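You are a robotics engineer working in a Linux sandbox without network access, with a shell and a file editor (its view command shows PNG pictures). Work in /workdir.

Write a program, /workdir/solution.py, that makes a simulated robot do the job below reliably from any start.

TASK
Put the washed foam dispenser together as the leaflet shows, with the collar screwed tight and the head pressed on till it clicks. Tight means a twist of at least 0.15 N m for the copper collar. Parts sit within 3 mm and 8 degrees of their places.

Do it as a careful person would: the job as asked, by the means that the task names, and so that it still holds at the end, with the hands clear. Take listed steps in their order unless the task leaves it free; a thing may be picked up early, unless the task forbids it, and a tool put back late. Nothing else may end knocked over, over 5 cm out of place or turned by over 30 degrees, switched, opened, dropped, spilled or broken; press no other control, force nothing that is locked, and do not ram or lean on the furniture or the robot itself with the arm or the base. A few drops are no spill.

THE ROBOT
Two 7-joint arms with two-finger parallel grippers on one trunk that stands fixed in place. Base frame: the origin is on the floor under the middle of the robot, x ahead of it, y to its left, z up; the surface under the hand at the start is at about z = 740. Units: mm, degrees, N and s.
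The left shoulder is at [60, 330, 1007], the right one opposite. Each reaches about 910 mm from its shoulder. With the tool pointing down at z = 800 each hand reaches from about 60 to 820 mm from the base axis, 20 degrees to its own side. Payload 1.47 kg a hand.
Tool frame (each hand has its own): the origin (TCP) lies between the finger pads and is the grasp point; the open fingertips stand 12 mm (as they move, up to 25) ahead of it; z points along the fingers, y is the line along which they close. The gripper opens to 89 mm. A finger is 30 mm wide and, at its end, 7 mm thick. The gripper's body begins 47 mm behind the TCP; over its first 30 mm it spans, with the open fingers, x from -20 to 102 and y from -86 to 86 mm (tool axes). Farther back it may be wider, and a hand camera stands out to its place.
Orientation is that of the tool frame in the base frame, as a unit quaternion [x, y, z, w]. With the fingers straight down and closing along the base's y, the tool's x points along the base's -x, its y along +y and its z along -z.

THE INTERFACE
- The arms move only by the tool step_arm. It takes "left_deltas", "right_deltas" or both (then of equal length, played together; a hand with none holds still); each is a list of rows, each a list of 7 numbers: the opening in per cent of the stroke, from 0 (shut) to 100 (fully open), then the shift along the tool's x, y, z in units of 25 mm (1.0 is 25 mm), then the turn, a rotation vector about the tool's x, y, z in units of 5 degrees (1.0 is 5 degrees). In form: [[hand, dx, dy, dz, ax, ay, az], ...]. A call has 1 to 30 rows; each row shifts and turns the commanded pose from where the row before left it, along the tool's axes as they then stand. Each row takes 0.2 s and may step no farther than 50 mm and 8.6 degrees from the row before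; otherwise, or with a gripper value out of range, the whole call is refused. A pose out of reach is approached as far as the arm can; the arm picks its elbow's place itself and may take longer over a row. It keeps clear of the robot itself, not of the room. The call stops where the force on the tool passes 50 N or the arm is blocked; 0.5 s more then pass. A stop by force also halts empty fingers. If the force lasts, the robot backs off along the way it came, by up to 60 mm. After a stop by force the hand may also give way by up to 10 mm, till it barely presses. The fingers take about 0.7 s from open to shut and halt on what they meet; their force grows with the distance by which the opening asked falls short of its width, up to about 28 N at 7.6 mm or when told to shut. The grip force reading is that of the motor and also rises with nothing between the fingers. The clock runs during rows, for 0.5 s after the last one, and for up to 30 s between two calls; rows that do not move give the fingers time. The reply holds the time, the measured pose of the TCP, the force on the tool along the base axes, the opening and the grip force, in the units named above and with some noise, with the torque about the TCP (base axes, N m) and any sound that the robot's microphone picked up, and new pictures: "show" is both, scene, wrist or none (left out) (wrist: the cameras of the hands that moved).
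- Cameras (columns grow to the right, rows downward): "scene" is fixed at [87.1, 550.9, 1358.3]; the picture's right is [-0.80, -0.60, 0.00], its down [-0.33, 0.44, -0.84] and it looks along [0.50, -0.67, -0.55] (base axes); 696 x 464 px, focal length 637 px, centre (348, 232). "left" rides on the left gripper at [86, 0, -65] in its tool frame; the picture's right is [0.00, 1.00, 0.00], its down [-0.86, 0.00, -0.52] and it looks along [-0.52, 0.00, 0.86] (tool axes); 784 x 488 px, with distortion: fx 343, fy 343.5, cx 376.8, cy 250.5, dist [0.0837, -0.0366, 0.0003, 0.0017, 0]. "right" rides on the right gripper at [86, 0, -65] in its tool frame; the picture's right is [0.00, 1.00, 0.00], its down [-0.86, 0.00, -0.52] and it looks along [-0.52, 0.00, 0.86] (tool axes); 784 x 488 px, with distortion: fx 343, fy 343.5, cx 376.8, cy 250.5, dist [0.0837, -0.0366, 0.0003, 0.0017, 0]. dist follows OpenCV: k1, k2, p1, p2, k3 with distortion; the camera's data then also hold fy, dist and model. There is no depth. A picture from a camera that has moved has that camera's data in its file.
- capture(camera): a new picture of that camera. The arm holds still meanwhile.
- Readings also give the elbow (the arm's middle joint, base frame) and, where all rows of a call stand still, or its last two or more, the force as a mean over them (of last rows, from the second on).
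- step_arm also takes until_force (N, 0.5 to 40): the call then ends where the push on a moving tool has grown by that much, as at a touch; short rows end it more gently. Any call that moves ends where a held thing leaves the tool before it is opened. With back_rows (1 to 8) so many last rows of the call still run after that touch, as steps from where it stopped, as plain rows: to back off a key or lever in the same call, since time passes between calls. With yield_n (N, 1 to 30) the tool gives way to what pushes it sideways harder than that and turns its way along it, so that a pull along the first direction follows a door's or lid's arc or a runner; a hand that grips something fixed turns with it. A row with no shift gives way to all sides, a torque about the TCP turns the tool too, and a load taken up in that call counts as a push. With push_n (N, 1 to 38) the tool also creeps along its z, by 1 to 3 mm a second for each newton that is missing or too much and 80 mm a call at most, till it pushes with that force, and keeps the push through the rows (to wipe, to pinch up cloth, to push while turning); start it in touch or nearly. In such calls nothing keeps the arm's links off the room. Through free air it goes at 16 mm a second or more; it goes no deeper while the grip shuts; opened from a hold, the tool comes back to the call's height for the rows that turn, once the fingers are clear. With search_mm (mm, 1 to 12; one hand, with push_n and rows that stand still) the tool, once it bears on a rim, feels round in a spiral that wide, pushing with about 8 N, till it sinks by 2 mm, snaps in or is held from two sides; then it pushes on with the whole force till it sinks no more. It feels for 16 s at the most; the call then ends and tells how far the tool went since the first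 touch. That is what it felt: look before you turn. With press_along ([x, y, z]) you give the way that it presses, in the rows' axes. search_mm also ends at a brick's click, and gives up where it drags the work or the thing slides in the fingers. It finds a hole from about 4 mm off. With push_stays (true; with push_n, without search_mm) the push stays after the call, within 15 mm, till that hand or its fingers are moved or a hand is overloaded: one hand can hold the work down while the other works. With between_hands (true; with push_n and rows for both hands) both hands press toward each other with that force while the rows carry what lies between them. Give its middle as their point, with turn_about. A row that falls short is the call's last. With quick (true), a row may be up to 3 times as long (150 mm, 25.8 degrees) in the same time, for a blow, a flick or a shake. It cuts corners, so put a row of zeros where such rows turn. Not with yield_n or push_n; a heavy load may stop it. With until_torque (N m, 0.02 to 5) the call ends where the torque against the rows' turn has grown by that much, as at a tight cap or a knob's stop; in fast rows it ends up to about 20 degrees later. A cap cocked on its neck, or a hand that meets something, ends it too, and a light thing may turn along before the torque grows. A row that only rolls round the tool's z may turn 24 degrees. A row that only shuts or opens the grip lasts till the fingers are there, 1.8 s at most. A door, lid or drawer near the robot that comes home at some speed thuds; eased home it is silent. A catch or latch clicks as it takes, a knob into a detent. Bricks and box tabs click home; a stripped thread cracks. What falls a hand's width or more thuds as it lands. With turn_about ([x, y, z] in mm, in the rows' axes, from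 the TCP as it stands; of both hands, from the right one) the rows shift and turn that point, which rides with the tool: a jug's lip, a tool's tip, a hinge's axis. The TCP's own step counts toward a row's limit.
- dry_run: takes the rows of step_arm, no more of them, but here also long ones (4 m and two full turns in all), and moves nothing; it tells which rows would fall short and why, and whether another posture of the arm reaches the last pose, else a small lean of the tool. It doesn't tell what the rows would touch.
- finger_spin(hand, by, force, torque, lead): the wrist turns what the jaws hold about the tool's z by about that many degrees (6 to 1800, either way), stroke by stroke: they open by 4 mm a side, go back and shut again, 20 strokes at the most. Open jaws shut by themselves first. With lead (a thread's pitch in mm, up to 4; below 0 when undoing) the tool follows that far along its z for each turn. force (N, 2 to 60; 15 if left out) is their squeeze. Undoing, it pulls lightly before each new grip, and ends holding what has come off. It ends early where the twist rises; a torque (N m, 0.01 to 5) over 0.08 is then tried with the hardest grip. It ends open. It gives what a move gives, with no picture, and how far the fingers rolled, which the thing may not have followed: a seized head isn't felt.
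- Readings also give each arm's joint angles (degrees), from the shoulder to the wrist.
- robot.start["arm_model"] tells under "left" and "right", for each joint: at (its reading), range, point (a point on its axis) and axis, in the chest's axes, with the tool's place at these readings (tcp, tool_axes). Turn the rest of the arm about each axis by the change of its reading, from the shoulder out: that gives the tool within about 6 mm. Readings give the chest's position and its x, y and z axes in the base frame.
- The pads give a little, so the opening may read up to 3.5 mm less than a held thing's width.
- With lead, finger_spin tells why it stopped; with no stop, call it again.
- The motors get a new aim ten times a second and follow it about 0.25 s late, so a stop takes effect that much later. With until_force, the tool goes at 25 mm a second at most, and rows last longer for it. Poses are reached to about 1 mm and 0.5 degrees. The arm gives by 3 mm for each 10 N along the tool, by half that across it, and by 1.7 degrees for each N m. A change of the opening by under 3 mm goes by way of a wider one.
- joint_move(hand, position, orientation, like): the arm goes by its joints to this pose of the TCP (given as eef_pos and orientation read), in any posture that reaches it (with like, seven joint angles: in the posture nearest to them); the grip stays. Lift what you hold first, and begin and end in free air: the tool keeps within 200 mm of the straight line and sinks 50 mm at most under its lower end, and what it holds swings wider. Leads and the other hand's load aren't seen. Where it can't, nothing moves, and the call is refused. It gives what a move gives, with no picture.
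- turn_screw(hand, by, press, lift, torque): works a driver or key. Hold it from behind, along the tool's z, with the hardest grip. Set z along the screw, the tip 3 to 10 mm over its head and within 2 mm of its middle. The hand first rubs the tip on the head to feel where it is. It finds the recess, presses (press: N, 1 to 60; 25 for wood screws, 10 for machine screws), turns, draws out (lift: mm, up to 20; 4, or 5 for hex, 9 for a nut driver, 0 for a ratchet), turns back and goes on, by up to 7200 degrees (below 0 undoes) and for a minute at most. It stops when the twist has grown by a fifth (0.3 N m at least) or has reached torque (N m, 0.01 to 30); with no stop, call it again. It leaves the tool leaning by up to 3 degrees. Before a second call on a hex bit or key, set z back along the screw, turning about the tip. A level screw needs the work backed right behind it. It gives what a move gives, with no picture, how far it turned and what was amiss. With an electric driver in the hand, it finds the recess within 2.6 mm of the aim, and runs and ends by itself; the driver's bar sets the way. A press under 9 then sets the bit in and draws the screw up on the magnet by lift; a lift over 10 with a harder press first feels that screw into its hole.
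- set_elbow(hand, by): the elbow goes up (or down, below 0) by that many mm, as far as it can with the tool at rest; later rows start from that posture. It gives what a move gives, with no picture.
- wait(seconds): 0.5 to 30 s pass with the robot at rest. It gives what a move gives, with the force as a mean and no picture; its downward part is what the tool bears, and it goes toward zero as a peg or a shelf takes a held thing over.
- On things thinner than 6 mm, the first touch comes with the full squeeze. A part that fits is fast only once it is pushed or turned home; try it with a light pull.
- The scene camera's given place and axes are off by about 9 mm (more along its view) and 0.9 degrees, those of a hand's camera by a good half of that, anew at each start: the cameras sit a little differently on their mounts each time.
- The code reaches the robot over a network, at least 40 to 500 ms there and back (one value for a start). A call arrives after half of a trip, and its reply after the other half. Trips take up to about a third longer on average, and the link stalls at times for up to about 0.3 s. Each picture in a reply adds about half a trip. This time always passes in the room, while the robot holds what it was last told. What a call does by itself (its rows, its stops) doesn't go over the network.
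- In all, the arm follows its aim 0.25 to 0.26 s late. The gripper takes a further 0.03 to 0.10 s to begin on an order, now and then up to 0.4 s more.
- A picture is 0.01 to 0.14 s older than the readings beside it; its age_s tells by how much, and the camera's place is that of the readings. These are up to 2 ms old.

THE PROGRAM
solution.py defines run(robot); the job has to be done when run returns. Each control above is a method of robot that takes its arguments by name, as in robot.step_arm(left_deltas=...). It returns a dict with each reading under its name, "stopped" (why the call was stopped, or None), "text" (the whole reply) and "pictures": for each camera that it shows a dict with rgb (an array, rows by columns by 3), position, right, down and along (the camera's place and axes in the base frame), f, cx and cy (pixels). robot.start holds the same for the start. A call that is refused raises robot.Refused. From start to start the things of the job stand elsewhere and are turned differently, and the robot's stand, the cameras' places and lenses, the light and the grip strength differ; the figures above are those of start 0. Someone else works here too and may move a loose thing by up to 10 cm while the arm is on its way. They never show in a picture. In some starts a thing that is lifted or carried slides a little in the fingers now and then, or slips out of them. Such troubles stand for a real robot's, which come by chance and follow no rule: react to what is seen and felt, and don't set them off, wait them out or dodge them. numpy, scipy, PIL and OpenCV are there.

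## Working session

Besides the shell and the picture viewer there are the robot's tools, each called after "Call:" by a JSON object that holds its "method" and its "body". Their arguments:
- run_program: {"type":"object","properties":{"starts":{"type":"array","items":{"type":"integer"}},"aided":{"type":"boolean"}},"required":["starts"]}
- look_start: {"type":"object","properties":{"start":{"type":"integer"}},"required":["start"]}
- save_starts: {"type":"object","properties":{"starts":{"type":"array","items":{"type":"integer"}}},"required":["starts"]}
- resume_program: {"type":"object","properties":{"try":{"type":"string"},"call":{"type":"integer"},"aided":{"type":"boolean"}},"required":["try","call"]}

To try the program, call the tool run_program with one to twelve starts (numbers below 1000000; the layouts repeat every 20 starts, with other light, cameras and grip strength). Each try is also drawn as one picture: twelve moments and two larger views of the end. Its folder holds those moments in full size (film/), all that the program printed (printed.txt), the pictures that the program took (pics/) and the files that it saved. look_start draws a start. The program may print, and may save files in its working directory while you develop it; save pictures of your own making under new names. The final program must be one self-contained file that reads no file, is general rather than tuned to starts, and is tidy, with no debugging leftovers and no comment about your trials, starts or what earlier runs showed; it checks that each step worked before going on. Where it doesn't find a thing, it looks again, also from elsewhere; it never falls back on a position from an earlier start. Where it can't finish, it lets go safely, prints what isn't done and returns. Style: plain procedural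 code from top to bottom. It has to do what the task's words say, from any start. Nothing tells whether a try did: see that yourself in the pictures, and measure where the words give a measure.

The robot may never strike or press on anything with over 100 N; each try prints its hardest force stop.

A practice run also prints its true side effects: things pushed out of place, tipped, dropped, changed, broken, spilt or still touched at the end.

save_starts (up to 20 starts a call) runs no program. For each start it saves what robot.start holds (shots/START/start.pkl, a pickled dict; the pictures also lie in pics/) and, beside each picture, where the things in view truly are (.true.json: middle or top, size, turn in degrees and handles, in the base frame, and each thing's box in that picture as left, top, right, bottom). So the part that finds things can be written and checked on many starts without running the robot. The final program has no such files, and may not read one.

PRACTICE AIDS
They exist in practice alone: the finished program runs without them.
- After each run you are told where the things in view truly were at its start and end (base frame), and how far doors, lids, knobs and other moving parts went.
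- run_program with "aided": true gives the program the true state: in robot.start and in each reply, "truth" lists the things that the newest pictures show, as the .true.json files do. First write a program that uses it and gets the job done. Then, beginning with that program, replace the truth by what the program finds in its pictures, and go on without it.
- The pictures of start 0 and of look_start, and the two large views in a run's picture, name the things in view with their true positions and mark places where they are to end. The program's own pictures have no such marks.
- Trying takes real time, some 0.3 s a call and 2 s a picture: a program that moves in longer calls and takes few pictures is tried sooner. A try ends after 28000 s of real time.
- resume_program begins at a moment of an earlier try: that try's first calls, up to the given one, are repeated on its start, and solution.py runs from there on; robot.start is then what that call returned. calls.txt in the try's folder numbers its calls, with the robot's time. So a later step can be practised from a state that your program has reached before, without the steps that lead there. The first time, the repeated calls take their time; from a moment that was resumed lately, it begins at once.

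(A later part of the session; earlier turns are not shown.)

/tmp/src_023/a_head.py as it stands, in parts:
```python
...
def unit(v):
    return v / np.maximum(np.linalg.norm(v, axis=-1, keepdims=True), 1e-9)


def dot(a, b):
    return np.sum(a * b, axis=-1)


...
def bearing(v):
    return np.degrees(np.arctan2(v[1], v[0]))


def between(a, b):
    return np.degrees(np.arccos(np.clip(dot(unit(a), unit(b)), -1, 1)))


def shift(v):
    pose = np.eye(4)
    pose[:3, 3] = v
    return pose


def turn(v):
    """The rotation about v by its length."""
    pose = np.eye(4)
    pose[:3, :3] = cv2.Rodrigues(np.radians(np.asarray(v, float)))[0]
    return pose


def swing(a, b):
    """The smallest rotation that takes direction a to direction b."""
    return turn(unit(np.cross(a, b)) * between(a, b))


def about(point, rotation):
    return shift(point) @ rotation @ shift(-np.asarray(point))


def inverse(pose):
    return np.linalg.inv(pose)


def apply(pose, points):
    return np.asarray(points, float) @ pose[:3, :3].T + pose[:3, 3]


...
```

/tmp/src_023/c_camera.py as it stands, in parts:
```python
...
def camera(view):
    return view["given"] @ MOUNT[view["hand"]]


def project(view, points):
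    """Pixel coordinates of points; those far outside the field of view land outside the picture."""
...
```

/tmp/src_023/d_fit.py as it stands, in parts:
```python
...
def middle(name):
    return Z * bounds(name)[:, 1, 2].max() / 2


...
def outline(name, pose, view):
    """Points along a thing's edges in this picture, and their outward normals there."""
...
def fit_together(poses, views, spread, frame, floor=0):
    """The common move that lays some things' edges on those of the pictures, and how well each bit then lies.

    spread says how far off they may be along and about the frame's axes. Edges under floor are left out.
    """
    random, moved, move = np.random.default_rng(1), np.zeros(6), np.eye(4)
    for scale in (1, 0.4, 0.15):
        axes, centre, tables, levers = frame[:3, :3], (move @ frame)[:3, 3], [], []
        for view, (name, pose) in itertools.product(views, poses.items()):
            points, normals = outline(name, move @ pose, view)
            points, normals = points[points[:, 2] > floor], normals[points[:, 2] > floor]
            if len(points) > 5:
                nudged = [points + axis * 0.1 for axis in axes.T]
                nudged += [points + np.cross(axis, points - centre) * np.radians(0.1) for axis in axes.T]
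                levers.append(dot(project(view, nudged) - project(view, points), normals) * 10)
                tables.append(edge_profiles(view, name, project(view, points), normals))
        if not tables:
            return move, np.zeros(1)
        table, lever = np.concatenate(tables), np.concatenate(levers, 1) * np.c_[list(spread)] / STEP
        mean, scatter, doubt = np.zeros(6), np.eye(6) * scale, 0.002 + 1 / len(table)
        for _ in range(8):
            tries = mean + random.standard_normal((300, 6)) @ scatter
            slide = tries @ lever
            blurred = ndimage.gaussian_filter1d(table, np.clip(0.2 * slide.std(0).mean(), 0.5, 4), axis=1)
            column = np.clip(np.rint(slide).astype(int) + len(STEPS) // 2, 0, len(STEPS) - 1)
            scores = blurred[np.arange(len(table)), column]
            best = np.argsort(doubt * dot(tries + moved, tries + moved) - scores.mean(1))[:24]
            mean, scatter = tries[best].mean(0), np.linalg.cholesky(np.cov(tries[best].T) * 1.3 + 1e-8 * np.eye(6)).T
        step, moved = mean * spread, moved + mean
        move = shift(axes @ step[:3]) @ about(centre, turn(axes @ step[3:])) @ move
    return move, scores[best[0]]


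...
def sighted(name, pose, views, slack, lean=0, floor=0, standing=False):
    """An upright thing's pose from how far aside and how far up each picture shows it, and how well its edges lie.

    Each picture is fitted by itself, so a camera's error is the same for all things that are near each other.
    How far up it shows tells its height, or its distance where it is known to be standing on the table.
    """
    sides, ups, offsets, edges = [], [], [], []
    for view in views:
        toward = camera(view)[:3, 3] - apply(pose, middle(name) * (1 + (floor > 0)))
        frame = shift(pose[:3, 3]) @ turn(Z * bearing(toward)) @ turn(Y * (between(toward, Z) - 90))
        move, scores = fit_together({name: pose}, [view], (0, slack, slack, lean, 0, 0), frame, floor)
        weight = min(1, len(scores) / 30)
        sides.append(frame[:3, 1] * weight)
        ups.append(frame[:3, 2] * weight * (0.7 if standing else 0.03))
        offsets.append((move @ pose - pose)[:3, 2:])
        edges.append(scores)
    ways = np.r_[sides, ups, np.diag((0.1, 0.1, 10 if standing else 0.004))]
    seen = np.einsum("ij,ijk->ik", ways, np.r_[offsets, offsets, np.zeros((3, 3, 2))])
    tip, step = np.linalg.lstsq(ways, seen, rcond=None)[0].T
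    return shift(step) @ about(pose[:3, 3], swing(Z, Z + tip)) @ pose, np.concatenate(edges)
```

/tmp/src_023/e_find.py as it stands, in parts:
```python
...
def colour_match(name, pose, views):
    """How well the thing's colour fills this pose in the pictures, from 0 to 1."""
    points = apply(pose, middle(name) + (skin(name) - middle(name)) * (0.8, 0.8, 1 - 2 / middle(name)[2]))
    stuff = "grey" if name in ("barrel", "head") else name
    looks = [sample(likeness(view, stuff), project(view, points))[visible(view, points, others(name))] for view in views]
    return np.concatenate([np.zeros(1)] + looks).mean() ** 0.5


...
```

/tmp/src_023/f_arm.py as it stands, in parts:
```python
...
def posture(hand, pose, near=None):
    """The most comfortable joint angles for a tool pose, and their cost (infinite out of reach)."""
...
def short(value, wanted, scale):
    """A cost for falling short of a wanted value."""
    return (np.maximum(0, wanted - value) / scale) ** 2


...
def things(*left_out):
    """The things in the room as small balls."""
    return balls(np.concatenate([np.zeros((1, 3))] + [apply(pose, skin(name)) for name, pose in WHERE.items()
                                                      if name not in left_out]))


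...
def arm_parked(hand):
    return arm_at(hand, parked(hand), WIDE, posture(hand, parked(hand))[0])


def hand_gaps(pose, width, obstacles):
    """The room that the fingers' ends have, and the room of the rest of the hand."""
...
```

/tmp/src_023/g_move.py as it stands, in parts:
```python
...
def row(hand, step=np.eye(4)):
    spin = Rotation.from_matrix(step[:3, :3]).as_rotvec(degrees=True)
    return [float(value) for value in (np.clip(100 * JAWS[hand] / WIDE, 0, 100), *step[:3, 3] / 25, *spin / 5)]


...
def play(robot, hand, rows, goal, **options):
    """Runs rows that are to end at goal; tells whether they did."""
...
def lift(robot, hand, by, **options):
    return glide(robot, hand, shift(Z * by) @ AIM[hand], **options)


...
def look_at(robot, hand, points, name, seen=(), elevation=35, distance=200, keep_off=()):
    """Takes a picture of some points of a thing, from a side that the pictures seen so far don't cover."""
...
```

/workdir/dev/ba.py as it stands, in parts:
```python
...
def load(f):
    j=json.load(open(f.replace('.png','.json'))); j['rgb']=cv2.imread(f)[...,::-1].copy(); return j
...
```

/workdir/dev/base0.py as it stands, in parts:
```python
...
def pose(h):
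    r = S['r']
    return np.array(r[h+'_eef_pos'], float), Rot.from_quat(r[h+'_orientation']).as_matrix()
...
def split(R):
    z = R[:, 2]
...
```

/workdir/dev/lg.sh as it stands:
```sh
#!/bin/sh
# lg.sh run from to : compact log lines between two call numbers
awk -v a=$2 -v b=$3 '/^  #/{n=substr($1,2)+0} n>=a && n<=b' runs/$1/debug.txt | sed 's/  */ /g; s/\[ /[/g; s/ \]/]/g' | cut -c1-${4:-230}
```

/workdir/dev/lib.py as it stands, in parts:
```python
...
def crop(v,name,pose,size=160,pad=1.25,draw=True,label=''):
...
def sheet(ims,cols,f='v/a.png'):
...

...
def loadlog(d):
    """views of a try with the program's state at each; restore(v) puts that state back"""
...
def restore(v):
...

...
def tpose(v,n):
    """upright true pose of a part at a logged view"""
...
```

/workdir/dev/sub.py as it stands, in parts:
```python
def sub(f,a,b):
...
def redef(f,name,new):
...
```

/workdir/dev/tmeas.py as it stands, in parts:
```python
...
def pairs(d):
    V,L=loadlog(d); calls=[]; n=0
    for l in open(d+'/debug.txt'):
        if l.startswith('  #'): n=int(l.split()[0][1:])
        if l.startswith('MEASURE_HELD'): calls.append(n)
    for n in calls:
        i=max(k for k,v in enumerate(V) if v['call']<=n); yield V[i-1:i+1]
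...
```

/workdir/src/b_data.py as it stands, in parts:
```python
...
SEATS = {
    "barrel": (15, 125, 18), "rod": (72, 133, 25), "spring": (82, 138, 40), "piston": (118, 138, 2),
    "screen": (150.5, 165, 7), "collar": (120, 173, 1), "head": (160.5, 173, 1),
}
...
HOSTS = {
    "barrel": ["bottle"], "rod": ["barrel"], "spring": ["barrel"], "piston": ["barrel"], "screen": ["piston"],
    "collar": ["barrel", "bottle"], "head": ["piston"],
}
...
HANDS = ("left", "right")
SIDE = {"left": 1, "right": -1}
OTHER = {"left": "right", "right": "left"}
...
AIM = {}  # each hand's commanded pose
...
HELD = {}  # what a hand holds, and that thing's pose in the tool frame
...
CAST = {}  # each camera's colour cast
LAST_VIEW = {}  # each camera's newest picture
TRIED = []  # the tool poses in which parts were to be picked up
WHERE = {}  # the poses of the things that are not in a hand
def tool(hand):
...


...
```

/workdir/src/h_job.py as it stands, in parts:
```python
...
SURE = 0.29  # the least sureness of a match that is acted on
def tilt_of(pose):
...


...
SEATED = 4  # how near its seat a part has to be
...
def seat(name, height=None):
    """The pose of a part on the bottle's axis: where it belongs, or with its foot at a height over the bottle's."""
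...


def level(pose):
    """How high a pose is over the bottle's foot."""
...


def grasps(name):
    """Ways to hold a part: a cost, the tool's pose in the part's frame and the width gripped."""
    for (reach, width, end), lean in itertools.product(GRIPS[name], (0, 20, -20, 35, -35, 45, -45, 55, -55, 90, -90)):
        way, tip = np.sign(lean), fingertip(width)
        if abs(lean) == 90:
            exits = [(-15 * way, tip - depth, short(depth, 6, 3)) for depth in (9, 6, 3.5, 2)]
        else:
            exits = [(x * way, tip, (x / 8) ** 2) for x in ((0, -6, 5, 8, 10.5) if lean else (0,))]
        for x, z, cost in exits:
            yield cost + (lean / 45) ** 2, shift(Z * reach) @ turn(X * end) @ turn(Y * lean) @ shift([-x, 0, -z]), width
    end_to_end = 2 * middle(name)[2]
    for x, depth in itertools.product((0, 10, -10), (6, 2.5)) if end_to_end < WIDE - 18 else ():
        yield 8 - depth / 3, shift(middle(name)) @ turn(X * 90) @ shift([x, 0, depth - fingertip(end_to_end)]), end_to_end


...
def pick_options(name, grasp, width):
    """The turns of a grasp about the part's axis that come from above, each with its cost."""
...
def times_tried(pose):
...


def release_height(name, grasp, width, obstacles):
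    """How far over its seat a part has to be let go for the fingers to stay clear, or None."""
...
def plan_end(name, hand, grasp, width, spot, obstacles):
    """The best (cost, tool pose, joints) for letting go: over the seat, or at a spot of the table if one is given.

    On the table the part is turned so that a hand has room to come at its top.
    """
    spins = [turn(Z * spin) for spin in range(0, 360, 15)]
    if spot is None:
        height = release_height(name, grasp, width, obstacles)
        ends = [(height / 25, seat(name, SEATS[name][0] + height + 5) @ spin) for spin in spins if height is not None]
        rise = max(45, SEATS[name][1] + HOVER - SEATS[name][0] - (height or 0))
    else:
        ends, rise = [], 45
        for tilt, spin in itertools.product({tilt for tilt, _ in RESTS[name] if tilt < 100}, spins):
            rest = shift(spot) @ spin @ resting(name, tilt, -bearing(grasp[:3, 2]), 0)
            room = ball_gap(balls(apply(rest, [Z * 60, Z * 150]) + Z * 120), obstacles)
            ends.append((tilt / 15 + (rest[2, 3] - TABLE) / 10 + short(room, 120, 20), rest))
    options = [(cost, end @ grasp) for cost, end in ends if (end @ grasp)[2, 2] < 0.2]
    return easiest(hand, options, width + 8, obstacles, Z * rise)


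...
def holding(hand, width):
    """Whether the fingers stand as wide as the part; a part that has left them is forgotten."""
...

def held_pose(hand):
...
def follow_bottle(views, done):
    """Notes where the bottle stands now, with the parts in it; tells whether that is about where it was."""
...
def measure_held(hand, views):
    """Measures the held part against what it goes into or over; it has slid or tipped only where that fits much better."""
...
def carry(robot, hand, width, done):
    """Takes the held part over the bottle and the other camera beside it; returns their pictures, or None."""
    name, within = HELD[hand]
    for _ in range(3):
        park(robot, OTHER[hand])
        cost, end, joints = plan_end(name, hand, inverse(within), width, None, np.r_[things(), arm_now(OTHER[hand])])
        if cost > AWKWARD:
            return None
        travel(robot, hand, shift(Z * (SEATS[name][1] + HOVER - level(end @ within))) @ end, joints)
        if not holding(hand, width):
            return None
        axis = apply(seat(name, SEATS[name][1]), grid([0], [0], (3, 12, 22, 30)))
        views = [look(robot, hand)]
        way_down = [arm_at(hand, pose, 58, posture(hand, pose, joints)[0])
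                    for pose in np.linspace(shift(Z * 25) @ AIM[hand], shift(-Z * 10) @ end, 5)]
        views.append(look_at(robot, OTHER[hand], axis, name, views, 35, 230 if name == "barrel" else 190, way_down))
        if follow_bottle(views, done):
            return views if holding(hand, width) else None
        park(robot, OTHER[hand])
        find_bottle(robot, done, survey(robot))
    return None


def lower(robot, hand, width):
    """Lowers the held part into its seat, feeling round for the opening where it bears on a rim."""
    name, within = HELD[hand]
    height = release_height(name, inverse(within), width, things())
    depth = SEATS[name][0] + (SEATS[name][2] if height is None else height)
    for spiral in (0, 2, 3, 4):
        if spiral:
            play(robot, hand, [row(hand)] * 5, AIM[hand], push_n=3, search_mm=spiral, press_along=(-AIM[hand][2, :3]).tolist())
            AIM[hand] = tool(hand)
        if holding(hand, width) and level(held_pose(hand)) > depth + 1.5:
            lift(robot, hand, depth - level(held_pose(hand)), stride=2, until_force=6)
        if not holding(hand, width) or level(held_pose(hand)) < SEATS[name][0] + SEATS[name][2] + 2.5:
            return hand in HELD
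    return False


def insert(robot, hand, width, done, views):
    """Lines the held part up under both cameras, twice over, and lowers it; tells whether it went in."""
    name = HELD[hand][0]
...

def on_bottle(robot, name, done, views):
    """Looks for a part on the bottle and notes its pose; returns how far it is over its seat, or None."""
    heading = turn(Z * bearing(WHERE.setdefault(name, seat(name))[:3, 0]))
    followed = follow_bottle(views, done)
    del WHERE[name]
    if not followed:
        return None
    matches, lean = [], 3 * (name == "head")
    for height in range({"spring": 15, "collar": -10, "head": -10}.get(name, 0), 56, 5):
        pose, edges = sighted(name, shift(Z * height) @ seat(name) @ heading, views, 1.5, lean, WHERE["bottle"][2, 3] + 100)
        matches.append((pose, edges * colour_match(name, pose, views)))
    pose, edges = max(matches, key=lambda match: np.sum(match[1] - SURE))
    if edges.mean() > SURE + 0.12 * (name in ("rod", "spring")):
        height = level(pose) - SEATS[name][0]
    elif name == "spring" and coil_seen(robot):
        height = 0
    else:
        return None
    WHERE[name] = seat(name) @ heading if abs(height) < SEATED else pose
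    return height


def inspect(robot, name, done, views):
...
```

```bash
cd /workdir; cat > /tmp/v.py <<'E'
exec(open('/workdir/dev/lib.py').read())
ims=[]
for d,cs in (('116',(205,207,209,210)),('111',(414,416,418,419))):
  V,L=loadlog('runs/024_start'+d)
  restore([v for v in V if v['call']==cs[3]][0]); host='barrel' if d=='116' else 'piston'
  for v in V:
    if v['call'] in cs:
        p,n=outline(host,WHERE[host],v); k=p[:,2]>860; side=unit(np.cross(Z,camera(v)[:3,3]-WHERE[host][:3,3])); l=dot(unit(project(v,p+side)-project(v,p)),n)[k]
        m,e=sighted(host,WHERE[host],[v],1.5,floor=860)
        print(d,v['call'],k.sum(),'info %.1f'%np.sum(l**2),'side %.1f'%dot((m-WHERE[host])[:3,3],side),'%.2f'%e.mean())
        c=project(v,apply(WHERE['bottle'],[[0,0,140 if host=='barrel' else 165]]))[0]; s=2.2; M=np.array([[s,0,150-s*c[0]],[0,s,150-s*c[1]]]); im=cv2.warpAffine(v['rgb'][...,::-1],M,(300,300),flags=cv2.INTER_CUBIC)
        for q in (project(v,p[k])-c)*s+150: cv2.circle(im,(int(q[0]),int(q[1])),1,(0,255,0),-1)
        ims.append(im)
sheet(ims,4)
E
export OMP_NUM_THREADS=1 OPENBLAS_NUM_THREADS=1; python3 /tmp/v.py;  dev/lg.sh 024_start111 404 456 220 | grep -v -E "pic . *$|FIND \((pi|sc|co)|survey|<park|FOLLOW|look_at"
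```

```text
116 205 49 info 5.4 side -1.6 0.46
116 207 92 info 26.2 side 1.0 0.68
116 209 65 info 10.2 side 0.7 0.37
116 210 91 info 26.2 side 1.6 0.64
111 416 69 info 44.5 side 0.2 0.56
111 418 0 info 0.0 side 0.0 0.00
111 419 66 info 42.2 side 0.3 0.56
 #405 t1003 swing_between<pick_up l [452.2 253.8 827.9] F [-0.1 0. 0.5] T 0.02 -0.03 w 88.9 
SLID (head) -> (<[453.1 256. 752.] z[-31.1 -47.4 8.1]> 0.46) 
 #407 t1005 set_jaws<pick_up l [452. 254.3 827.9] F [-0.3 0.5 -0.2] T 0.02 0.05 w 40.1 
 #408 t1009 pick_up<pick_up l [452. 253.9 773.3] F [0. 0. 0.6] T -0.01 -0.03 w 40.1 
 #409 t1011 set_jaws<pick_up l [451.9 253.9 773.3] F [-0.4 0. -0.9] T 0.0 -0.03 w 22.8 | head(451,234,753,81,143)
 #410 t1013 lift<pick_up l [452.1 253.2 832.8] F [-0.6 0.7 0.1] T 0.0 0.0 w 22.8 | head(451,234,812,81,143)
PICK_UP (head False) -> True 
 #411 t1017 swing_between<carry l [455.5 177.4 1029.4] F [0.4 -0.5 -0.3] T 0.01 0.01 w 22.8 | head(447,154,1043,2,125)
 #412 t1019 swing_between<carry l [576. 177.3 939.4] F [0.6 0.5 -0.9] T -0.03 0.0 w 22.8 | head(568,154,953,2,125)
 #414 t1023 swing_between<swing_between r [526.3 -328.3 1077.7] F [0.3 0.9 -0.3] T -0.01 -0.03 w 88.8 | head(568,153,953,2,125)
 #415 t1025 swing_between<swing_between r [571.4 94.8 1000.8] F [0.5 0.3 -0.1] T 0.05 0.0 w 88.8 | head(567,154,953,2,125)
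MEASURE_HELD (left) -> None <[7.1 1.2 21.] z[45.9 -0.7 -34.3]> at <[559.9 162.5 933.1] z[1.8 0.8 57.3]>
 #417 t1028 insert<transfer l [575.4 177.1 927.5] F [-0.4 -0.2 -0.1] T 0.0 0.0 w 22.8 | head(567,153,940,2,125)
MEASURE_HELD (left) -> None <[6.9 2.5 20.9] z[45.7 -1.1 -34.6]> at <[560.1 163.5 920.9] z[0.6 -0. 57.3]>
 #420 t1032 insert<transfer l [576.6 175.6 927.6] F [-0.4 -0.4 -0.2] T -0.01 -0.02 w 22.8 | head(568,152,940,3,124)
 #421 t1035 lift<lower l [576.9 175.5 909.7] F [0.5 -0.2 2.8] T 0.01 -0.01 w 22.8 | screen(561,162,902,5) head(568,152,923,3,125)
LOWER (left 21.80) -> True 
INSERT (left 21.80) -> True 
 #422 t1036 set_jaws<let_go l [576.7 175.4 908.7] F [0.4 0. -0.2] T -0.01 0.01 w 43.6 | rod(560,163,845,0) spring(560,163,840,179,135) piston(561,162,882,5) screen(562,161,902,9) head(572,148,916,20,126)
 #423 t1039 let_go<transfer l [596.9 196.6 928.5] F [0.2 -0.2 0.2] T 0.0 -0.01 w 43.6 
 #424 t1041 lift<let_go l [595.8 196.9 974.9] F [-1. -0.3 1.2] T -0.02 0.0 w 43.6 
 #425 t1043 set_jaws<let_go l [595.7 196.9 974.8] F [-0.4 0.1 0.2] T 0.03 0.01 w 57.7 
ON_BOTTLE (head) -> -2.13 
 #428 t1048 swing_between<swing_between r [525.1 -329.4 1078.4] F [0.4 -0.2 -0.2] T -0.01 0.0 w 88.8 
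 #429 t1051 swing_between<swing_between r [241.1 -520.1 1060.1] F [0.4 0.6 0.8] T -0.01 -0.01 w 88.8 
 #430 t1053 swing_between<press_head l [607.1 262.6 1046.] F [-0.1 -1.1 -0.1] T -0.01 -0.02 w 57.7 
 #431 t1055 swing_between<press_head l [561.5 164.1 1006.8] F [0. -0.3 0.6] T -0.02 0.04 w 57.7 
SLID (head) -> (<[568.7 155.8 900.5] z[0. 0. 57.3]> 0.49) 
PRESS_HEAD (False) -> False 
ON_BOTTLE (head) -> 0.05 
 #440 t1077 swing_between<press_head l [561.5 162.4 1007.2] F [0.1 -0.3 0.] T 0.05 0.01 w 88.8 
 #441 t1079 set_jaws<press_head l [561.4 162.4 1006.9] F [-0.1 0.2 -0.5] T -0.01 0.0 w 12.3 
 #442 t1081 press_head<click_head l [561.5 163.3 967.] F [0.2 -0.9 0.3] T -0.01 -0.01 w 12.3 
 #443 t1085 press_head<click_head l [562.8 161.7 960.3] F [0. 0.4 2.] T 0.03 0.04 w 12.3 stopped in row 12 (left hand): FORCE | rod(561,163,845,1) spring(561,163,840,179,135) piston(561,163,881,2) head(572,150,911,27,127
 #444 t1086 press_head<click_head l [561.5 163.5 965.4] F [-0.3 0.3 0.6] T -0.01 -0.04 w 12.3 | rod(560,163,845,0) spring(560,163,840,180,135) piston(561,162,882,4) head(573,147,910,30,127)
 #445 t1090 press_head<click_head l [564.4 159.8 960.7] F [-0.6 -0.2 2.8] T -0.02 0.03 w 11.1 stopped in row 15 (left hand): FORCE | bottle(561,163,803,0,129) barrel(561,163,814,0) rod(561,163,845,1) spring(561,163,840,1
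 #446 t1091 press_head<click_head l [565.1 159.3 965.5] F [-0.4 0.8 0.6] T 0.01 0.0 w 11.1 | bottle(561,163,802,0,129) rod(560,163,845,1) spring(560,163,840,179,136) piston(561,162,882,4) collar(561,163,867,0,14) head(57
 #447 t1096 press_head<click_head l [564.2 160.3 959.4] F [-1.3 -1.3 21.5] T -0.01 0.0 w 12.5 | bottle(561,163,803,0,129) rod(560,164,845,1) spring(560,163,840,179,137) piston(562,163,882,5) head(575,148,909,33,129)
 #448 t1099 press_head<click_head l [559.3 166. 989.7] F [0.3 0. 0.4] T -0.03 0.01 w 11.2 | bottle(561,163,802,0,129) rod(560,163,845,1) spring(560,163,840,179,136) piston(561,162,882,5) head(574,147,909,32,129)
PRESS_HEAD (True) -> False 
ON_BOTTLE (head) -> None 
```

View /workdir/v/a.png

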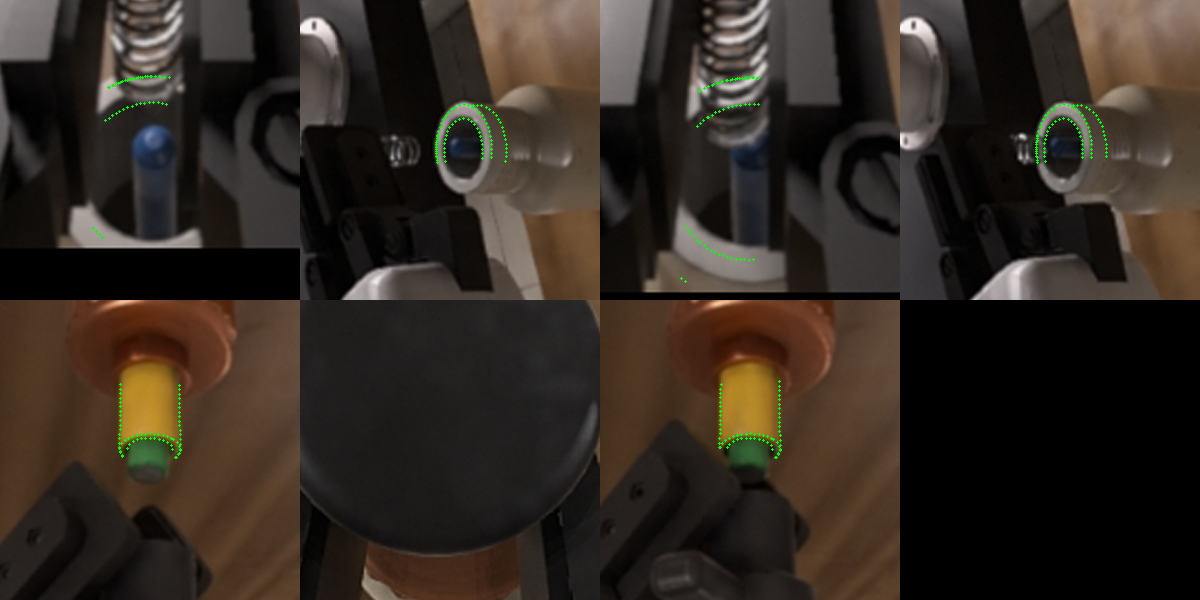

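```bash
cd /workdir; grep -n "fit_together" src/*.py; cat > dev/tmeas2.py <<'E'
__name__='x'
exec(open('/workdir/dev/tmeas.py').read())
# collects the line-up views of many runs into one small cache per run
for d in sys.argv[1:]:
    out=[]; last=None
    for views in pairs(d):
        s=views[1]['state']; hand=next(iter(s['HELD'])); name=s['HELD'][hand][0]
        first=last is None or last[0]!=name or views[1]['call']-last[1]>14; last=(name,views[1]['call'])
        out.append((first,[{k:(x if k not in('rgb','maps') else None) for k,x in v.items()} for v in views],dict(CAST)))
    pickle.dump(out,open('/workdir/dev/cache/M_'+os.path.basename(d)+'.pkl','wb'))
E
cat > dev/tmeas3.py <<'E'
exec(open('/workdir/dev/lib.py').read())
# tmeas3.py tag half : errors of measure_held over the cached line-ups -> /tmp/meas_tag_half.pkl
R=[]
for f in sorted(glob.glob('/workdir/dev/cache/M_*.pkl'))[int(sys.argv[2])::2]:
    for first,views,cast in pickle.load(open(f,'rb')):
        if '116' in f and views[1]['call']>300: continue
        for v in views: v['rgb']=cv2.imread(v['file'])[...,::-1].copy(); v['maps']={}
        CAST.update(cast); restore(views[1]); hand=next(iter(HELD)); name=HELD[hand][0]; lean=between(-AIM[hand][:3,2],Z)
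        follow_bottle(views,list(SEATS)[:list(SEATS).index(name)]); T=views[1]['state']['T']; host=HOSTS[name][0]
        true=np.r_[tpose(views[1],name)[:2,3]-T[host][:2],T[name][2]]
        err=lambda:apply(held_pose(hand),middle(name))-WHERE[host][:3,3]*(1,1,0)-true
        b=err(); measure_held(hand,views); R.append((f[-16:-4],views[1]['call'],name,lean,first,b,err()))
        for v in views: v['rgb']=None; v['maps']={}
pickle.dump(R,open('/tmp/meas_%s_%s.pkl'%tuple(sys.argv[1:3]),'wb'))
E
cat > dev/tmeas4.py <<'E'
import pickle,sys,numpy as np
for tag in sys.argv[1:]:
    R=sum((pickle.load(open('/tmp/meas_%s_%d.pkl'%(tag,h),'rb')) for h in (0,1)),[]); print(tag)
    for steep in (0,1):
      for n in ('barrel','rod','spring','piston','screen','collar','head'):
        r=[x for x in R if x[2]==n and (x[3]>50)==steep]
        if not r: continue
        b=np.array([x[5] for x in r if x[4]]); m=np.array([x[6] for x in r]); h=lambda a:np.hypot(a[:,0],a[:,1])
        print(' %-6s s%d n%3d blind xy %.2f/%.1f z %+.1f~%.1f/%.1f | meas xy %.2f/%.1f z %+.1f~%.1f/%.1f'%(n,steep,len(r),h(b).mean(),h(b).max(),b[:,2].mean(),b[:,2].std(),abs(b[:,2]).max(),h(m).mean(),h(m).max(),m[:,2].mean(),m[:,2].std(),abs(m[:,2]).max()))
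E
export OMP_NUM_THREADS=1 OPENBLAS_NUM_THREADS=1; time (python3 dev/tmeas2.py runs/021_* runs/022_* & python3 dev/tmeas2.py runs/023_* runs/024_*; wait); time (python3 dev/tmeas3.py old 0 & python3 dev/tmeas3.py old 1; wait); python3 dev/tmeas4.py old
```

```text
src/d_fit.py:108:def fit_together(poses, views, spread, frame, floor=0):
src/d_fit.py:145:    move, edges = fit_together({name: pose}, views, spread, frame)
src/d_fit.py:159:        move, scores = fit_together({name: pose}, [view], (0, slack, slack, lean, 0, 0), frame, floor)
real	0m33.702s
user	0m58.389s
sys	0m2.339s
Traceback (most recent call last):
  File "/workdir/dev/tmeas3.py", line 5, in <module>
    for first,views,cast in pickle.load(open(f,'rb')):
        ^^^^^^^^^^^^^^^^
ValueError: not enough values to unpack (expected 3, got 2)
Traceback (most recent call last):
  File "/workdir/dev/tmeas3.py", line 5, in <module>
    for first,views,cast in pickle.load(open(f,'rb')):
        ^^^^^^^^^^^^^^^^
ValueError: not enough values to unpack (expected 3, got 2)

real	0m0.546s
user	0m0.932s
sys	0m0.091s
Traceback (most recent call last):
  File "/workdir/dev/tmeas4.py", line 3, in <module>
    R=sum((pickle.load(open('/tmp/meas_%s_%d.pkl'%(tag,h),'rb')) for h in (0,1)),[]); print(tag)
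  File "/workdir/dev/tmeas4.py", line 3, in <genexpr>
    R=sum((pickle.load(open('/tmp/meas_%s_%d.pkl'%(tag,h),'rb')) for h in (0,1)),[]); print(tag)
                       ~~~~^^^^^^^^^^^^^^^^^^^^^^^^^^^^^^^^^^^^
FileNotFoundError: [Errno 2] No such file or directory: '/tmp/meas_old_0.pkl'
```

```bash
cd /workdir; sed -i "s/M_\*.pkl/M_02*.pkl/" dev/tmeas3.py; export OMP_NUM_THREADS=1 OPENBLAS_NUM_THREADS=1; time (python3 dev/tmeas3.py old 0 & python3 dev/tmeas3.py old 1; wait); python3 dev/tmeas4.py old
```

```text
old
 barrel s0 n 42 blind xy 1.55/4.2 z +0.1~0.6/1.0 | meas xy 0.87/4.5 z -0.7~0.7/3.0
 rod    s0 n 68 blind xy 1.24/2.9 z +0.6~1.1/2.0 | meas xy 0.64/1.8 z +0.8~0.5/1.8
 spring s0 n 66 blind xy 1.60/4.1 z -0.2~1.1/3.0 | meas xy 0.71/2.1 z +0.2~0.9/3.4
 piston s0 n 66 blind xy 1.41/3.7 z -0.4~0.8/2.5 | meas xy 0.64/1.4 z +0.2~0.6/2.9
 screen s0 n 60 blind xy 1.53/3.6 z -0.0~1.1/4.0 | meas xy 0.91/3.1 z +0.4~1.4/4.9
 collar s0 n 66 blind xy 1.61/6.2 z +0.2~0.8/2.5 | meas xy 0.88/2.2 z -0.3~0.6/1.7
 head   s0 n 52 blind xy 1.42/4.0 z -0.2~0.9/2.0 | meas xy 0.79/2.4 z +0.1~0.9/2.6
 barrel s1 n 34 blind xy 1.67/4.4 z +0.1~0.6/1.0 | meas xy 1.23/4.7 z -0.5~0.8/3.3
 rod    s1 n  8 blind xy 0.99/1.9 z +0.8~0.8/2.0 | meas xy 0.61/1.1 z +0.9~0.6/2.2
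 spring s1 n 10 blind xy 2.67/4.1 z +1.0~0.7/2.0 | meas xy 3.02/8.5 z +1.6~3.4/6.8
 piston s1 n  2 blind xy 1.47/1.5 z -0.5~0.0/0.5 | meas xy 0.68/0.9 z -0.2~0.4/0.7
 screen s1 n  6 blind xy 2.25/3.2 z -1.7~0.5/2.0 | meas xy 0.73/1.2 z -1.7~1.5/4.4
 head   s1 n 14 blind xy 1.51/3.2 z -1.1~0.6/2.0 | meas xy 0.93/1.8 z -0.7~1.2/2.9
real	3m48.948s
user	6m33.543s
sys	0m38.167s
```

```bash
cd /workdir; grep -n "def unit" -A3 src/a_head.py; cat > /tmp/ed.py <<'E'
exec(open('/workdir/dev/sub.py').read())
f='/workdir/src/d_fit.py'
sub(f,'''def fit_together(poses, views, spread, frame, floor=0):
    """The common move that lays some things' edges on those of the pictures, and how well each bit then lies.

    spread says how far off they may be along and about the frame's axes. Edges under floor are left out.
    """''','''def best_move(name, pose, views, spread, frame, floor=0):
    """The move that lays a thing's edges on the pictures', how well each bit then lies, and what that tells of each axis.

    spread says how far off it may be along and about the frame's axes. Edges under floor are left out.
    """''')
sub(f,"for view, (name, pose) in itertools.product(views, poses.items()):","for view in views:")
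sub(f,"return move, np.zeros(1)","return move, np.zeros(1), np.zeros(3)")
sub(f,"    return move, scores[best[0]]","    return move, scores[best[0]], scores[best[0]] @ unit(lever[:3].T) ** 2")
sub(f,"move, edges = fit_together({name: pose}, views, spread, frame)","move, edges, _ = best_move(name, pose, views, spread, frame)")
sub(f,'''        move, scores = fit_together({name: pose}, [view], (0, slack, slack, lean, 0, 0), frame, floor)
        weight = min(1, len(scores) / 30)
        sides.append(frame[:3, 1] * weight)
        ups.append(frame[:3, 2] * weight * (0.7 if standing else 0.03))
''','''        move, scores, evidence = best_move(name, pose, [view], (0, slack, slack, lean, 0, 0), frame, floor)
        weights = np.clip(evidence / 14, 0, 1)
        sides.append(frame[:3, 1] * weights[1])
        ups.append(frame[:3, 2] * weights[2] * (0.7 if standing else 0.03))
''')
sub(f,"np.diag((0.1, 0.1, 10 if standing else 0.004))","np.diag((0.25, 0.25, 10 if standing else 0.015))")
E
python3 /tmp/ed.py; export OMP_NUM_THREADS=1 OPENBLAS_NUM_THREADS=1; (python3 dev/tmeas3.py new 0 & python3 dev/tmeas3.py new 1; wait); python3 dev/tmeas4.py new
```

```text
23:def unit(v):
24-    return v / np.maximum(np.linalg.norm(v, axis=-1, keepdims=True), 1e-9)
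25-
26-
new
 barrel s0 n 42 blind xy 1.56/4.2 z +0.1~0.6/1.0 | meas xy 0.84/4.4 z -0.6~0.6/2.6
 rod    s0 n 68 blind xy 1.22/2.8 z +0.6~1.1/2.0 | meas xy 0.62/1.7 z +0.8~0.5/1.8
 spring s0 n 66 blind xy 1.59/4.0 z -0.2~1.1/3.0 | meas xy 0.73/2.4 z -0.1~0.7/2.0
 piston s0 n 66 blind xy 1.41/3.7 z -0.4~0.8/2.5 | meas xy 0.64/1.2 z +0.1~0.6/2.7
 screen s0 n 60 blind xy 1.53/3.6 z -0.0~1.1/4.0 | meas xy 0.86/2.6 z +0.3~1.3/5.1
 collar s0 n 66 blind xy 1.62/6.1 z +0.2~0.8/2.5 | meas xy 0.84/2.0 z -0.2~0.5/1.4
 head   s0 n 52 blind xy 1.42/4.0 z -0.2~0.9/2.0 | meas xy 0.79/1.8 z +0.0~0.6/1.2
 barrel s1 n 34 blind xy 1.67/4.2 z +0.1~0.6/1.0 | meas xy 1.17/4.6 z -0.4~0.7/2.8
 rod    s1 n  8 blind xy 0.88/1.4 z +0.8~0.8/2.0 | meas xy 0.55/0.8 z +0.9~0.4/1.7
 spring s1 n 10 blind xy 2.16/3.4 z +1.0~0.7/2.0 | meas xy 2.30/7.4 z +1.1~2.0/4.6
 piston s1 n  2 blind xy 0.85/0.8 z -0.5~0.0/0.5 | meas xy 0.52/0.7 z -0.2~0.4/0.5
 screen s1 n  6 blind xy 2.27/3.1 z -1.7~0.5/2.0 | meas xy 0.81/1.4 z -1.4~0.7/2.4
 head   s1 n 14 blind xy 1.50/3.2 z -1.1~0.6/2.0 | meas xy 1.01/2.7 z -0.8~1.1/3.4
```

```bash
cd /workdir; python3 - <<'E'
import pickle,numpy as np
R=sum((pickle.load(open('/tmp/meas_new_%d.pkl'%h,'rb')) for h in (0,1)),[])
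for x in R:
    if np.hypot(*x[6][:2])>2.2 or abs(x[6][2])>3: print(x[0],x[1],x[2],int(x[3]),x[4],np.round(x[5],1),np.round(x[6],1))
E
cat > /tmp/t113.py <<'E'
exec(open('/workdir/dev/lib.py').read())
L=pickle.load(open('runs/024_start113/log.pkl','rb'))
restore(L[-1][2])
name='screen'; pickle.dump((name,dict(WHERE)),open('/tmp/rec_113.pkl','wb'))
print({k:np.round(v[:3,3]) for k,v in WHERE.items() if k in ('leaflet','bottle','collar',name)},np.round(WHERE[name][:3,2],2))
obstacles = {hand: np.r_[things(name), arm_parked(OTHER[hand])] for hand in HANDS}; out=[]
for cost,grasp,width in grasps(name):
    for c,p in pick_options(name,grasp,width):
        g=hand_gaps(p,width+7,obstacles['left']); out.append((min(g[0]-.5,g[1]-3),width,np.round(g,1),np.round(p[:3,2],2),[round(posture(h,p)[1],1) for h in HANDS]))
for o in sorted(out,key=lambda o:-o[0])[:8]: print(*o[1:])
E
export OMP_NUM_THREADS=1 OPENBLAS_NUM_THREADS=1; python3 /tmp/t113.py
```

```text
_021_start80 79 spring 0 True [-0.8  3.4 -2. ] [0.5 2.4 0.6]
_022_start95 36 barrel 55 False [ 1.3 -2.   2. ] [-0.2 -4.6  0.5]
024_start116 32 barrel 45 False [ 0.2 -1.2 -1. ] [-2.6 -1.2 -1.9]
024_start116 210 spring 90 False [ 4.  -1.1  3. ] [ 3.  -1.6  1.8]
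024_start116 221 spring 90 False [ 5.3 -3.2  6. ] [ 3.6 -4.8  4.6]
024_start116 224 spring 90 False [ 4.9 -4.   4. ] [ 4.6 -5.8  4.5]
_021_start81 33 barrel 55 True [-1.8  0.5  1. ] [-2.1  1.7 -0.9]
_021_start81 137 screen 0 True [-0.9 -0.3 -4. ] [ 2.1  0.8 -5.1]
_021_start85 165 screen 35 False [1.9 0.1 2. ] [ 2.5 -0.4  2.3]
_022_start92 144 screen 0 False [1.3 0.  0. ] [ 0.8  0.2 -3.5]
_022_start96 121 barrel 54 False [-1.9  0.2 -1. ] [-3.2 -2.5  0.2]
_023_start97 32 barrel 55 True [-1.5  1.6  0. ] [-2.2 -1.4 -0.8]
_023_start97 35 barrel 55 False [-2.6 -1.9 -1. ] [-2.3 -2.3 -1.2]
024_start111 416 head 54 True [ 0.7  0.3 -1. ] [ 0.4  2.  -3.4]
024_start111 419 head 53 False [ 0.1  1.5 -2. ] [-0.6  2.7 -2.4]
024_start117 64 barrel 46 False [-0.3 -2.1  0. ] [-1.3 -4.2  1.2]
{'leaflet': array([564.,  87., 745.]), 'bottle': array([504., 172., 740.]), 'collar': array([459.,  68., 743.]), 'screen': array([555., 132., 745.])} [-0.92 -0.39 -0.  ]
10.5 [-7.1 -8.4] [ 0.75  0.32 -0.57] [np.float64(1.2), np.float64(1.7)]
10.5 [-12.   -8.7] [ 0.75  0.32 -0.57] [np.float64(1.3), np.float64(1.6)]
10.5 [-3.  -9.5] [ 0.75  0.32 -0.57] [np.float64(1.1), np.float64(1.7)]
22.0 [ -1.5 -10.4] [ 0.  0. -1.] [np.float64(0.1), np.float64(0.0)]
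22.0 [ -1.5 -10.4] [ 0.  0. -1.] [np.float64(0.0), np.float64(0.0)]
10.5 [ -9.6 -10.8] [ 0.65  0.28 -0.71] [np.float64(0.6), np.float64(2.4)]
10.5 [ -0.5 -11.5] [ 0.75  0.32 -0.57] [np.float64(1.1), np.float64(1.7)]
10.5 [  1.5 -11.5] [ 0.75  0.32 -0.57] [np.float64(1.0), np.float64(1.8)]
```

```bash
cd /workdir; cp src/d_fit.py /tmp/d_fit_new.py; cat > /tmp/ed.py <<'E'
exec(open('/workdir/dev/sub.py').read())
f='/workdir/src/d_fit.py'
redef(f,'sighted','''def sighted(name, pose, views, slack, lean=0, floor=0, standing=False):
    """An upright thing's pose from how far aside and how far up each picture shows it, and how well its edges lie.

    Each picture is fitted by itself, so a camera's error is the same for all things that are near each other.
    How far up it shows tells its height, or its distance where it is seen from overhead or stands on the table.
    """
    ways, seen, edges = [np.diag((0.25, 0.25, 10 if standing else 0.015))], [np.zeros((3, 2))], []
    for view in views:
        toward = unit(camera(view)[:3, 3] - apply(pose, middle(name) * (1 + (floor > 0))))
        frame = shift(pose[:3, 3]) @ turn(Z * bearing(toward)) @ turn(Y * (between(toward, Z) - 90))
        move, scores, evidence = best_move(name, pose, [view], (0, slack, slack, lean, 0, 0), frame, floor)
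        _, aside, up = (frame[:3, :3] * np.clip(evidence / 14, 0, 1)).T
        ways.append(np.array([aside, up * (0.7 if standing else 0.03), up * (1, 1, 0) * toward[2] ** 16]))
        seen.append(ways[-1] @ (move @ pose - pose)[:3, 2:])
        edges.append(scores)
    tip, step = np.linalg.lstsq(np.concatenate(ways), np.concatenate(seen), rcond=None)[0].T
    return shift(step) @ about(pose[:3, 3], swing(Z, Z + tip)) @ pose, np.concatenate(edges)
''')
E
python3 /tmp/ed.py; export OMP_NUM_THREADS=1 OPENBLAS_NUM_THREADS=1; (python3 dev/tmeas3.py n2 0 & python3 dev/tmeas3.py n2 1; wait); python3 dev/tmeas4.py n2 | cut -c1-15,50-
```

```text
n2
 barrel s0 n 42| meas xy 0.85/4.4 z -0.6~0.6/2.5
 rod    s0 n 68| meas xy 0.63/1.7 z +0.8~0.5/1.9
 spring s0 n 66| meas xy 0.72/2.4 z -0.1~0.7/2.0
 piston s0 n 66| meas xy 0.64/1.3 z +0.2~0.6/2.5
 screen s0 n 60| meas xy 0.86/2.6 z +0.3~1.3/5.4
 collar s0 n 66| meas xy 0.85/2.0 z -0.2~0.5/1.4
 head   s0 n 52| meas xy 0.79/1.9 z +0.1~0.6/1.7
 barrel s1 n 34| meas xy 1.16/4.6 z -0.4~0.7/2.8
 rod    s1 n  8| meas xy 0.55/0.8 z +0.9~0.4/1.7
 spring s1 n 10| meas xy 2.33/7.4 z +1.1~2.1/4.7
 piston s1 n  2| meas xy 0.52/0.7 z -0.2~0.4/0.5
 screen s1 n  6| meas xy 0.82/1.4 z -1.3~0.7/2.4
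 head   s1 n 14| meas xy 0.98/1.7 z -0.8~1.1/3.3
```

```bash
cd /workdir; cat > /tmp/ed.py <<'E'
exec(open('/workdir/dev/sub.py').read())
f='/workdir/src/h_job.py'
redef(f,'lower','''def lower(robot, hand, width):
    """Lowers the held part into its seat, feeling round for the opening where it bears on a rim.

    The head's seat is hardly lower than the rim round it, so the head is set down by touch and judged strictly.
    """
    name, within = HELD[hand]
    (home, _, slide), height = SEATS[name], release_height(name, inverse(within), width, things())
    depth = home - 2.5 if name == "head" else home + (slide if height is None else height)
    for spiral in (0, 2, 3, 4):
        if spiral:
            play(robot, hand, [row(hand)] * 5, AIM[hand], push_n=3, search_mm=spiral, press_along=(-AIM[hand][2, :3]).tolist())
            AIM[hand] = tool(hand)
        if holding(hand, width) and level(held_pose(hand)) > depth + 1.5:
            lift(robot, hand, depth - level(held_pose(hand)), stride=2, until_force=4 if name == "head" else 6)
        if not holding(hand, width) or level(held_pose(hand)) < home + slide + (2.5 if spiral or name != "head" else 0.5):
            return hand in HELD
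    return False
''')
redef(f,'on_bottle','''def on_bottle(robot, name, done, views):
    """Looks for a part on the bottle and notes its pose; returns how far it is over its seat or askew, or None."""
    heading = turn(Z * bearing(WHERE.setdefault(name, seat(name))[:3, 0]))
    followed = follow_bottle(views, done)
    del WHERE[name]
    if not followed:
        return None
    guesses, matches = [shift(Z * height) for height in range({"spring": 15, "collar": -10, "head": -10}.get(name, 0), 56, 5)], []
    guesses += [shift([2, 0, 2]) @ turn(Y * tilt) for tilt in (18, 30) if name == "head"]
    for guess in guesses:
        pose, edges = sighted(name, seat(name) @ heading @ guess, views, 1.5, 3 * (name == "head"), WHERE["bottle"][2, 3] + 100)
        matches.append((pose, edges * colour_match(name, pose, views)))
    pose, edges = max(matches, key=lambda match: np.sum(match[1] - SURE))
    if edges.mean() > SURE + 0.12 * (name in ("rod", "spring")):
        height = level(pose) - SEATS[name][0] if tilt_of(pose) < 12 else 2 * SEATED
    elif name == "spring" and coil_seen(robot):
        height = 0
    else:
        return None
    WHERE[name] = seat(name) @ heading if abs(height) < SEATED else pose
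    return height
''')
sub(f,"itertools.product((0, 10, -10), (6, 2.5))","itertools.product((0, 9, -9, 12.5, -12.5), (6, 2.5))")
sub(f,"yield 8 - depth / 3, shift","yield 8 + (x / 8) ** 2 - depth / 3, shift")
sub(f,'''        ends = [(height / 25, seat(name, SEATS[name][0] + height + 5) @ spin) for spin in spins if height is not None]
''','''        ends = [seat(name, SEATS[name][0] + height + 5) @ spin for spin in spins if height is not None]
        ends = [(height / 25 + short(-SIDE[hand] * (end @ grasp)[1, 2], 0, 0.4) + 4 * times_tried(end @ grasp), end) for end in ends]
''')
sub(f,'''    On the table the part is turned so that a hand has room to come at its top.
''','''    Over the seat the hand leaves the other one's side free. On the table it leaves room to come at the part's top.
''')
sub(f,'''        views.append(look_at(robot, OTHER[hand], axis, name, views, 35, 230 if name == "barrel" else 190, way_down))
''','''        try:
            views.append(look_at(robot, OTHER[hand], axis, name, views, 35, 230 if name == "barrel" else 190, way_down))
        except RuntimeError:
            TRIED.append(end)
            continue
''')
sub('/workdir/src/b_data.py',"TRIED = []  # the tool poses in which parts were to be picked up","TRIED = []  # tool poses that are not to be chosen again at once")
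E
python3 /tmp/ed.py
cat > /tmp/tc.py <<'E'
exec(open('/workdir/dev/lib.py').read())
coil_seen=lambda r:True
for d in sys.argv[1:]:
    V,L=loadlog(d); n=0; s=d[-3:]
    for l in open(d+'/debug.txt'):
        if l.startswith('  #'): n=int(l.split()[0][1:])
        if l.startswith('ON_BOTTLE') and 'spring' not in l:
            name=l[11:].split(')')[0]; i=max(k for k,v in enumerate(V) if v['call']<=n); views=V[i-1:i+1]; restore(views[1])
            r=on_bottle(None,name,list(SEATS)[:list(SEATS).index(name)],views)
            s+=' %s %s>%s'%(name[:2],l.split('-> ')[1].strip()[:4],r if r is None else '%.1f'%r)+('t%d'%tilt_of(WHERE[name]) if r and r>4 else '')
            for v in views: v['maps'].clear()
    print(s,flush=True)
E
export OMP_NUM_THREADS=1 OPENBLAS_NUM_THREADS=1; python3 /tmp/tc.py runs/024_* runs/021_start1* > /tmp/c1.txt & python3 /tmp/tc.py runs/023_* > /tmp/c2.txt; wait; cat /tmp/c[12].txt
```

```text
110 ba -0.0>1.2 ro 0.73>0.2 pi -0.6>-0.6 sc -0.0>0.1 co 0.12>0.2 co -9.0>-9.2 he 0.54>0.2
111 ba 0.19>0.1 ro 0.73>0.3 pi -0.3>-0.3 sc 0.63>0.5 co -0.1>-0.1 co -9.1>-9.4 he -2.1>8.0t19 he 0.05>8.0t19 he None>8.0t31 he None>None
112 ba 0.77>1.2 ro -0.3>-0.0 pi -0.8>-0.6 sc 0.67>0.2 co 0.35>0.1 co -8.1>-8.5 he -0.0>-0.0
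113 ba 0.33>0.4 ro 1.32>0.6 pi -1.9>-1.6
114 ba -0.4>-0.2 ro 0.95>0.2
115 ba 0.28>1.1 ro 0.75>0.3 pi -0.4>-0.5 sc 0.20>0.5 co 0.79>0.5 co -8.7>-9.0 he 1.25>1.1
116 ba 0.05>0.1 ro 0.03>0.1
117 ba 0.57>1.1 ro 0.53>0.1 pi 0.48>0.3 sc 0.27>0.2 co 0.42>0.4 co -8.5>-8.7 he 1.52>1.1
109 ba 0.17>0.0 ro 0.65>0.3 pi -0.5>-0.5 sc -0.2>-0.2 co 0.28>0.4 co -9.2>-9.3 he -0.9>-0.8
129 ba 0.71>1.5 ro 0.30>0.1 pi -0.0>-0.2 sc 0.05>0.1 co 0.34>0.2 co -8.8>-8.9 he 0.40>0.1
149 ba 0.42>1.2 ro 0.77>0.2 pi 0.47>0.6 sc -0.0>-0.0 co 0.98>0.9 co -8.5>-8.7 he 1.07>1.7
100 ba -0.1>-0.2 ro 0.34>0.1 pi -0.3>-0.4 sc -1.7>-1.3 co -1.7>-1.2 co -9.0>-9.1 he 0.88>2.0
101 ba 0.43>1.1 ro 0.44>0.2 pi -1.0>-0.8 sc 0.08>-0.0 co 0.42>0.4 co -9.0>-9.2 he 2.42>2.8
102 ba -0.1>-0.1 ro 0.95>0.3
103 ba 0.45>0.6 ro 2.14>4.2t0 pi 0.09>0.0 sc 0.50>0.4 co 0.09>0.2 co -8.5>-8.9 he 2.01>1.5
104 ba 1.05>1.8 ro -1.1>-0.3 pi -0.5>-0.4 sc -0.4>-0.4 co 1.13>0.9 co -8.5>-8.7 he 1.15>1.0
105 ba 0.09>0.1 ro 1.07>0.5 pi -0.3>-0.1 sc 0.44>0.4 co 0.77>0.7 co -8.3>-8.6 he 0.68>0.6
106 ba -0.2>-0.2 ro 3.30>4.1t0 pi -0.9>-0.7 sc 0.03>-0.0 co 2.30>1.8 co -9.0>-9.2 he 0.69>0.5
t97 ba -0.0>-0.0 ro 0.48>0.2 pi 0.06>0.1 sc 0.05>-0.0 co 0.63>0.5 co -8.2>-9.1 he 1.26>2.6
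t98 ba 0.07>0.3 ro 0.51>0.2 pi -0.4>-0.8 sc -2.2>-1.8 co 0.42>0.2 co -9.0>-9.2 he 2.55>3.1
t99 ba 0.07>0.1 ro 0.89>0.2 pi -0.7>-0.7 sc -1.1>-1.0 co 0.17>-0.7 co -7.9>-8.3 he 1.58>1.4
```

```bash
cd /workdir; cat > /tmp/tc2.py <<'E'
exec(open('/workdir/dev/lib.py').read())
ims=[]
for d,name in (('103','rod'),('106','rod'),('98','head'),('101','head')):
    d='runs/023_start'+d; V,L=loadlog(d); n=0
    for l in open(d+'/debug.txt'):
        if l.startswith('  #'): n=int(l.split()[0][1:])
        if l.startswith('ON_BOTTLE ('+name):
            i=max(k for k,v in enumerate(V) if v['call']<=n); views=V[i-1:i+1]; restore(views[1]); follow_bottle(views,list(SEATS)[:list(SEATS).index(name)])
            heading = turn(Z * bearing(WHERE.pop(name)[:3, 0])); s=name
            for h in (-5,0,5,10):
                pose,e=sighted(name, seat(name) @ heading @ shift(Z*h), views, 1.5, 3 * (name == "head"), 840)
                s+=' | %d: %.1f n%d e%.2f c%.2f sum %.1f'%(h,level(pose)-SEATS[name][0],len(e),e.mean(),colour_match(name,pose,views),np.sum(e*colour_match(name,pose,views)-SURE))
            print(s)
            ims+=[crop(v,name,seat(name)@heading,250,1.3) for v in views]
sheet(ims,4)
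E
export OMP_NUM_THREADS=1 OPENBLAS_NUM_THREADS=1; python3 /tmp/tc2.py
```

```text
rod | -5: -5.0 n2 e0.00 c0.00 sum -0.6 | 0: 0.5 n18 e0.73 c0.93 sum 7.0 | 5: 4.1 n22 e0.72 c0.94 sum 8.5 | 10: 10.0 n32 e0.49 c0.70 sum 1.8
rod | -5: -5.0 n2 e0.00 c0.00 sum -0.6 | 0: 0.3 n28 e0.86 c0.96 sum 14.9 | 5: 4.0 n33 e0.86 c0.96 sum 17.5 | 10: 10.0 n47 e0.49 c0.72 sum 2.8
head | -5: 0.4 n317 e0.57 c0.99 sum 86.7 | 0: 1.8 n321 e0.57 c1.00 sum 90.6 | 5: 3.1 n327 e0.59 c1.00 sum 97.7 | 10: 10.4 n335 e0.39 c1.00 sum 32.1
head | -5: -4.2 n291 e0.33 c0.92 sum 2.8 | 0: 1.6 n294 e0.58 c0.95 sum 77.1 | 5: 2.7 n299 e0.60 c0.96 sum 83.4 | 10: 8.4 n306 e0.40 c0.98 sum 30.8
```

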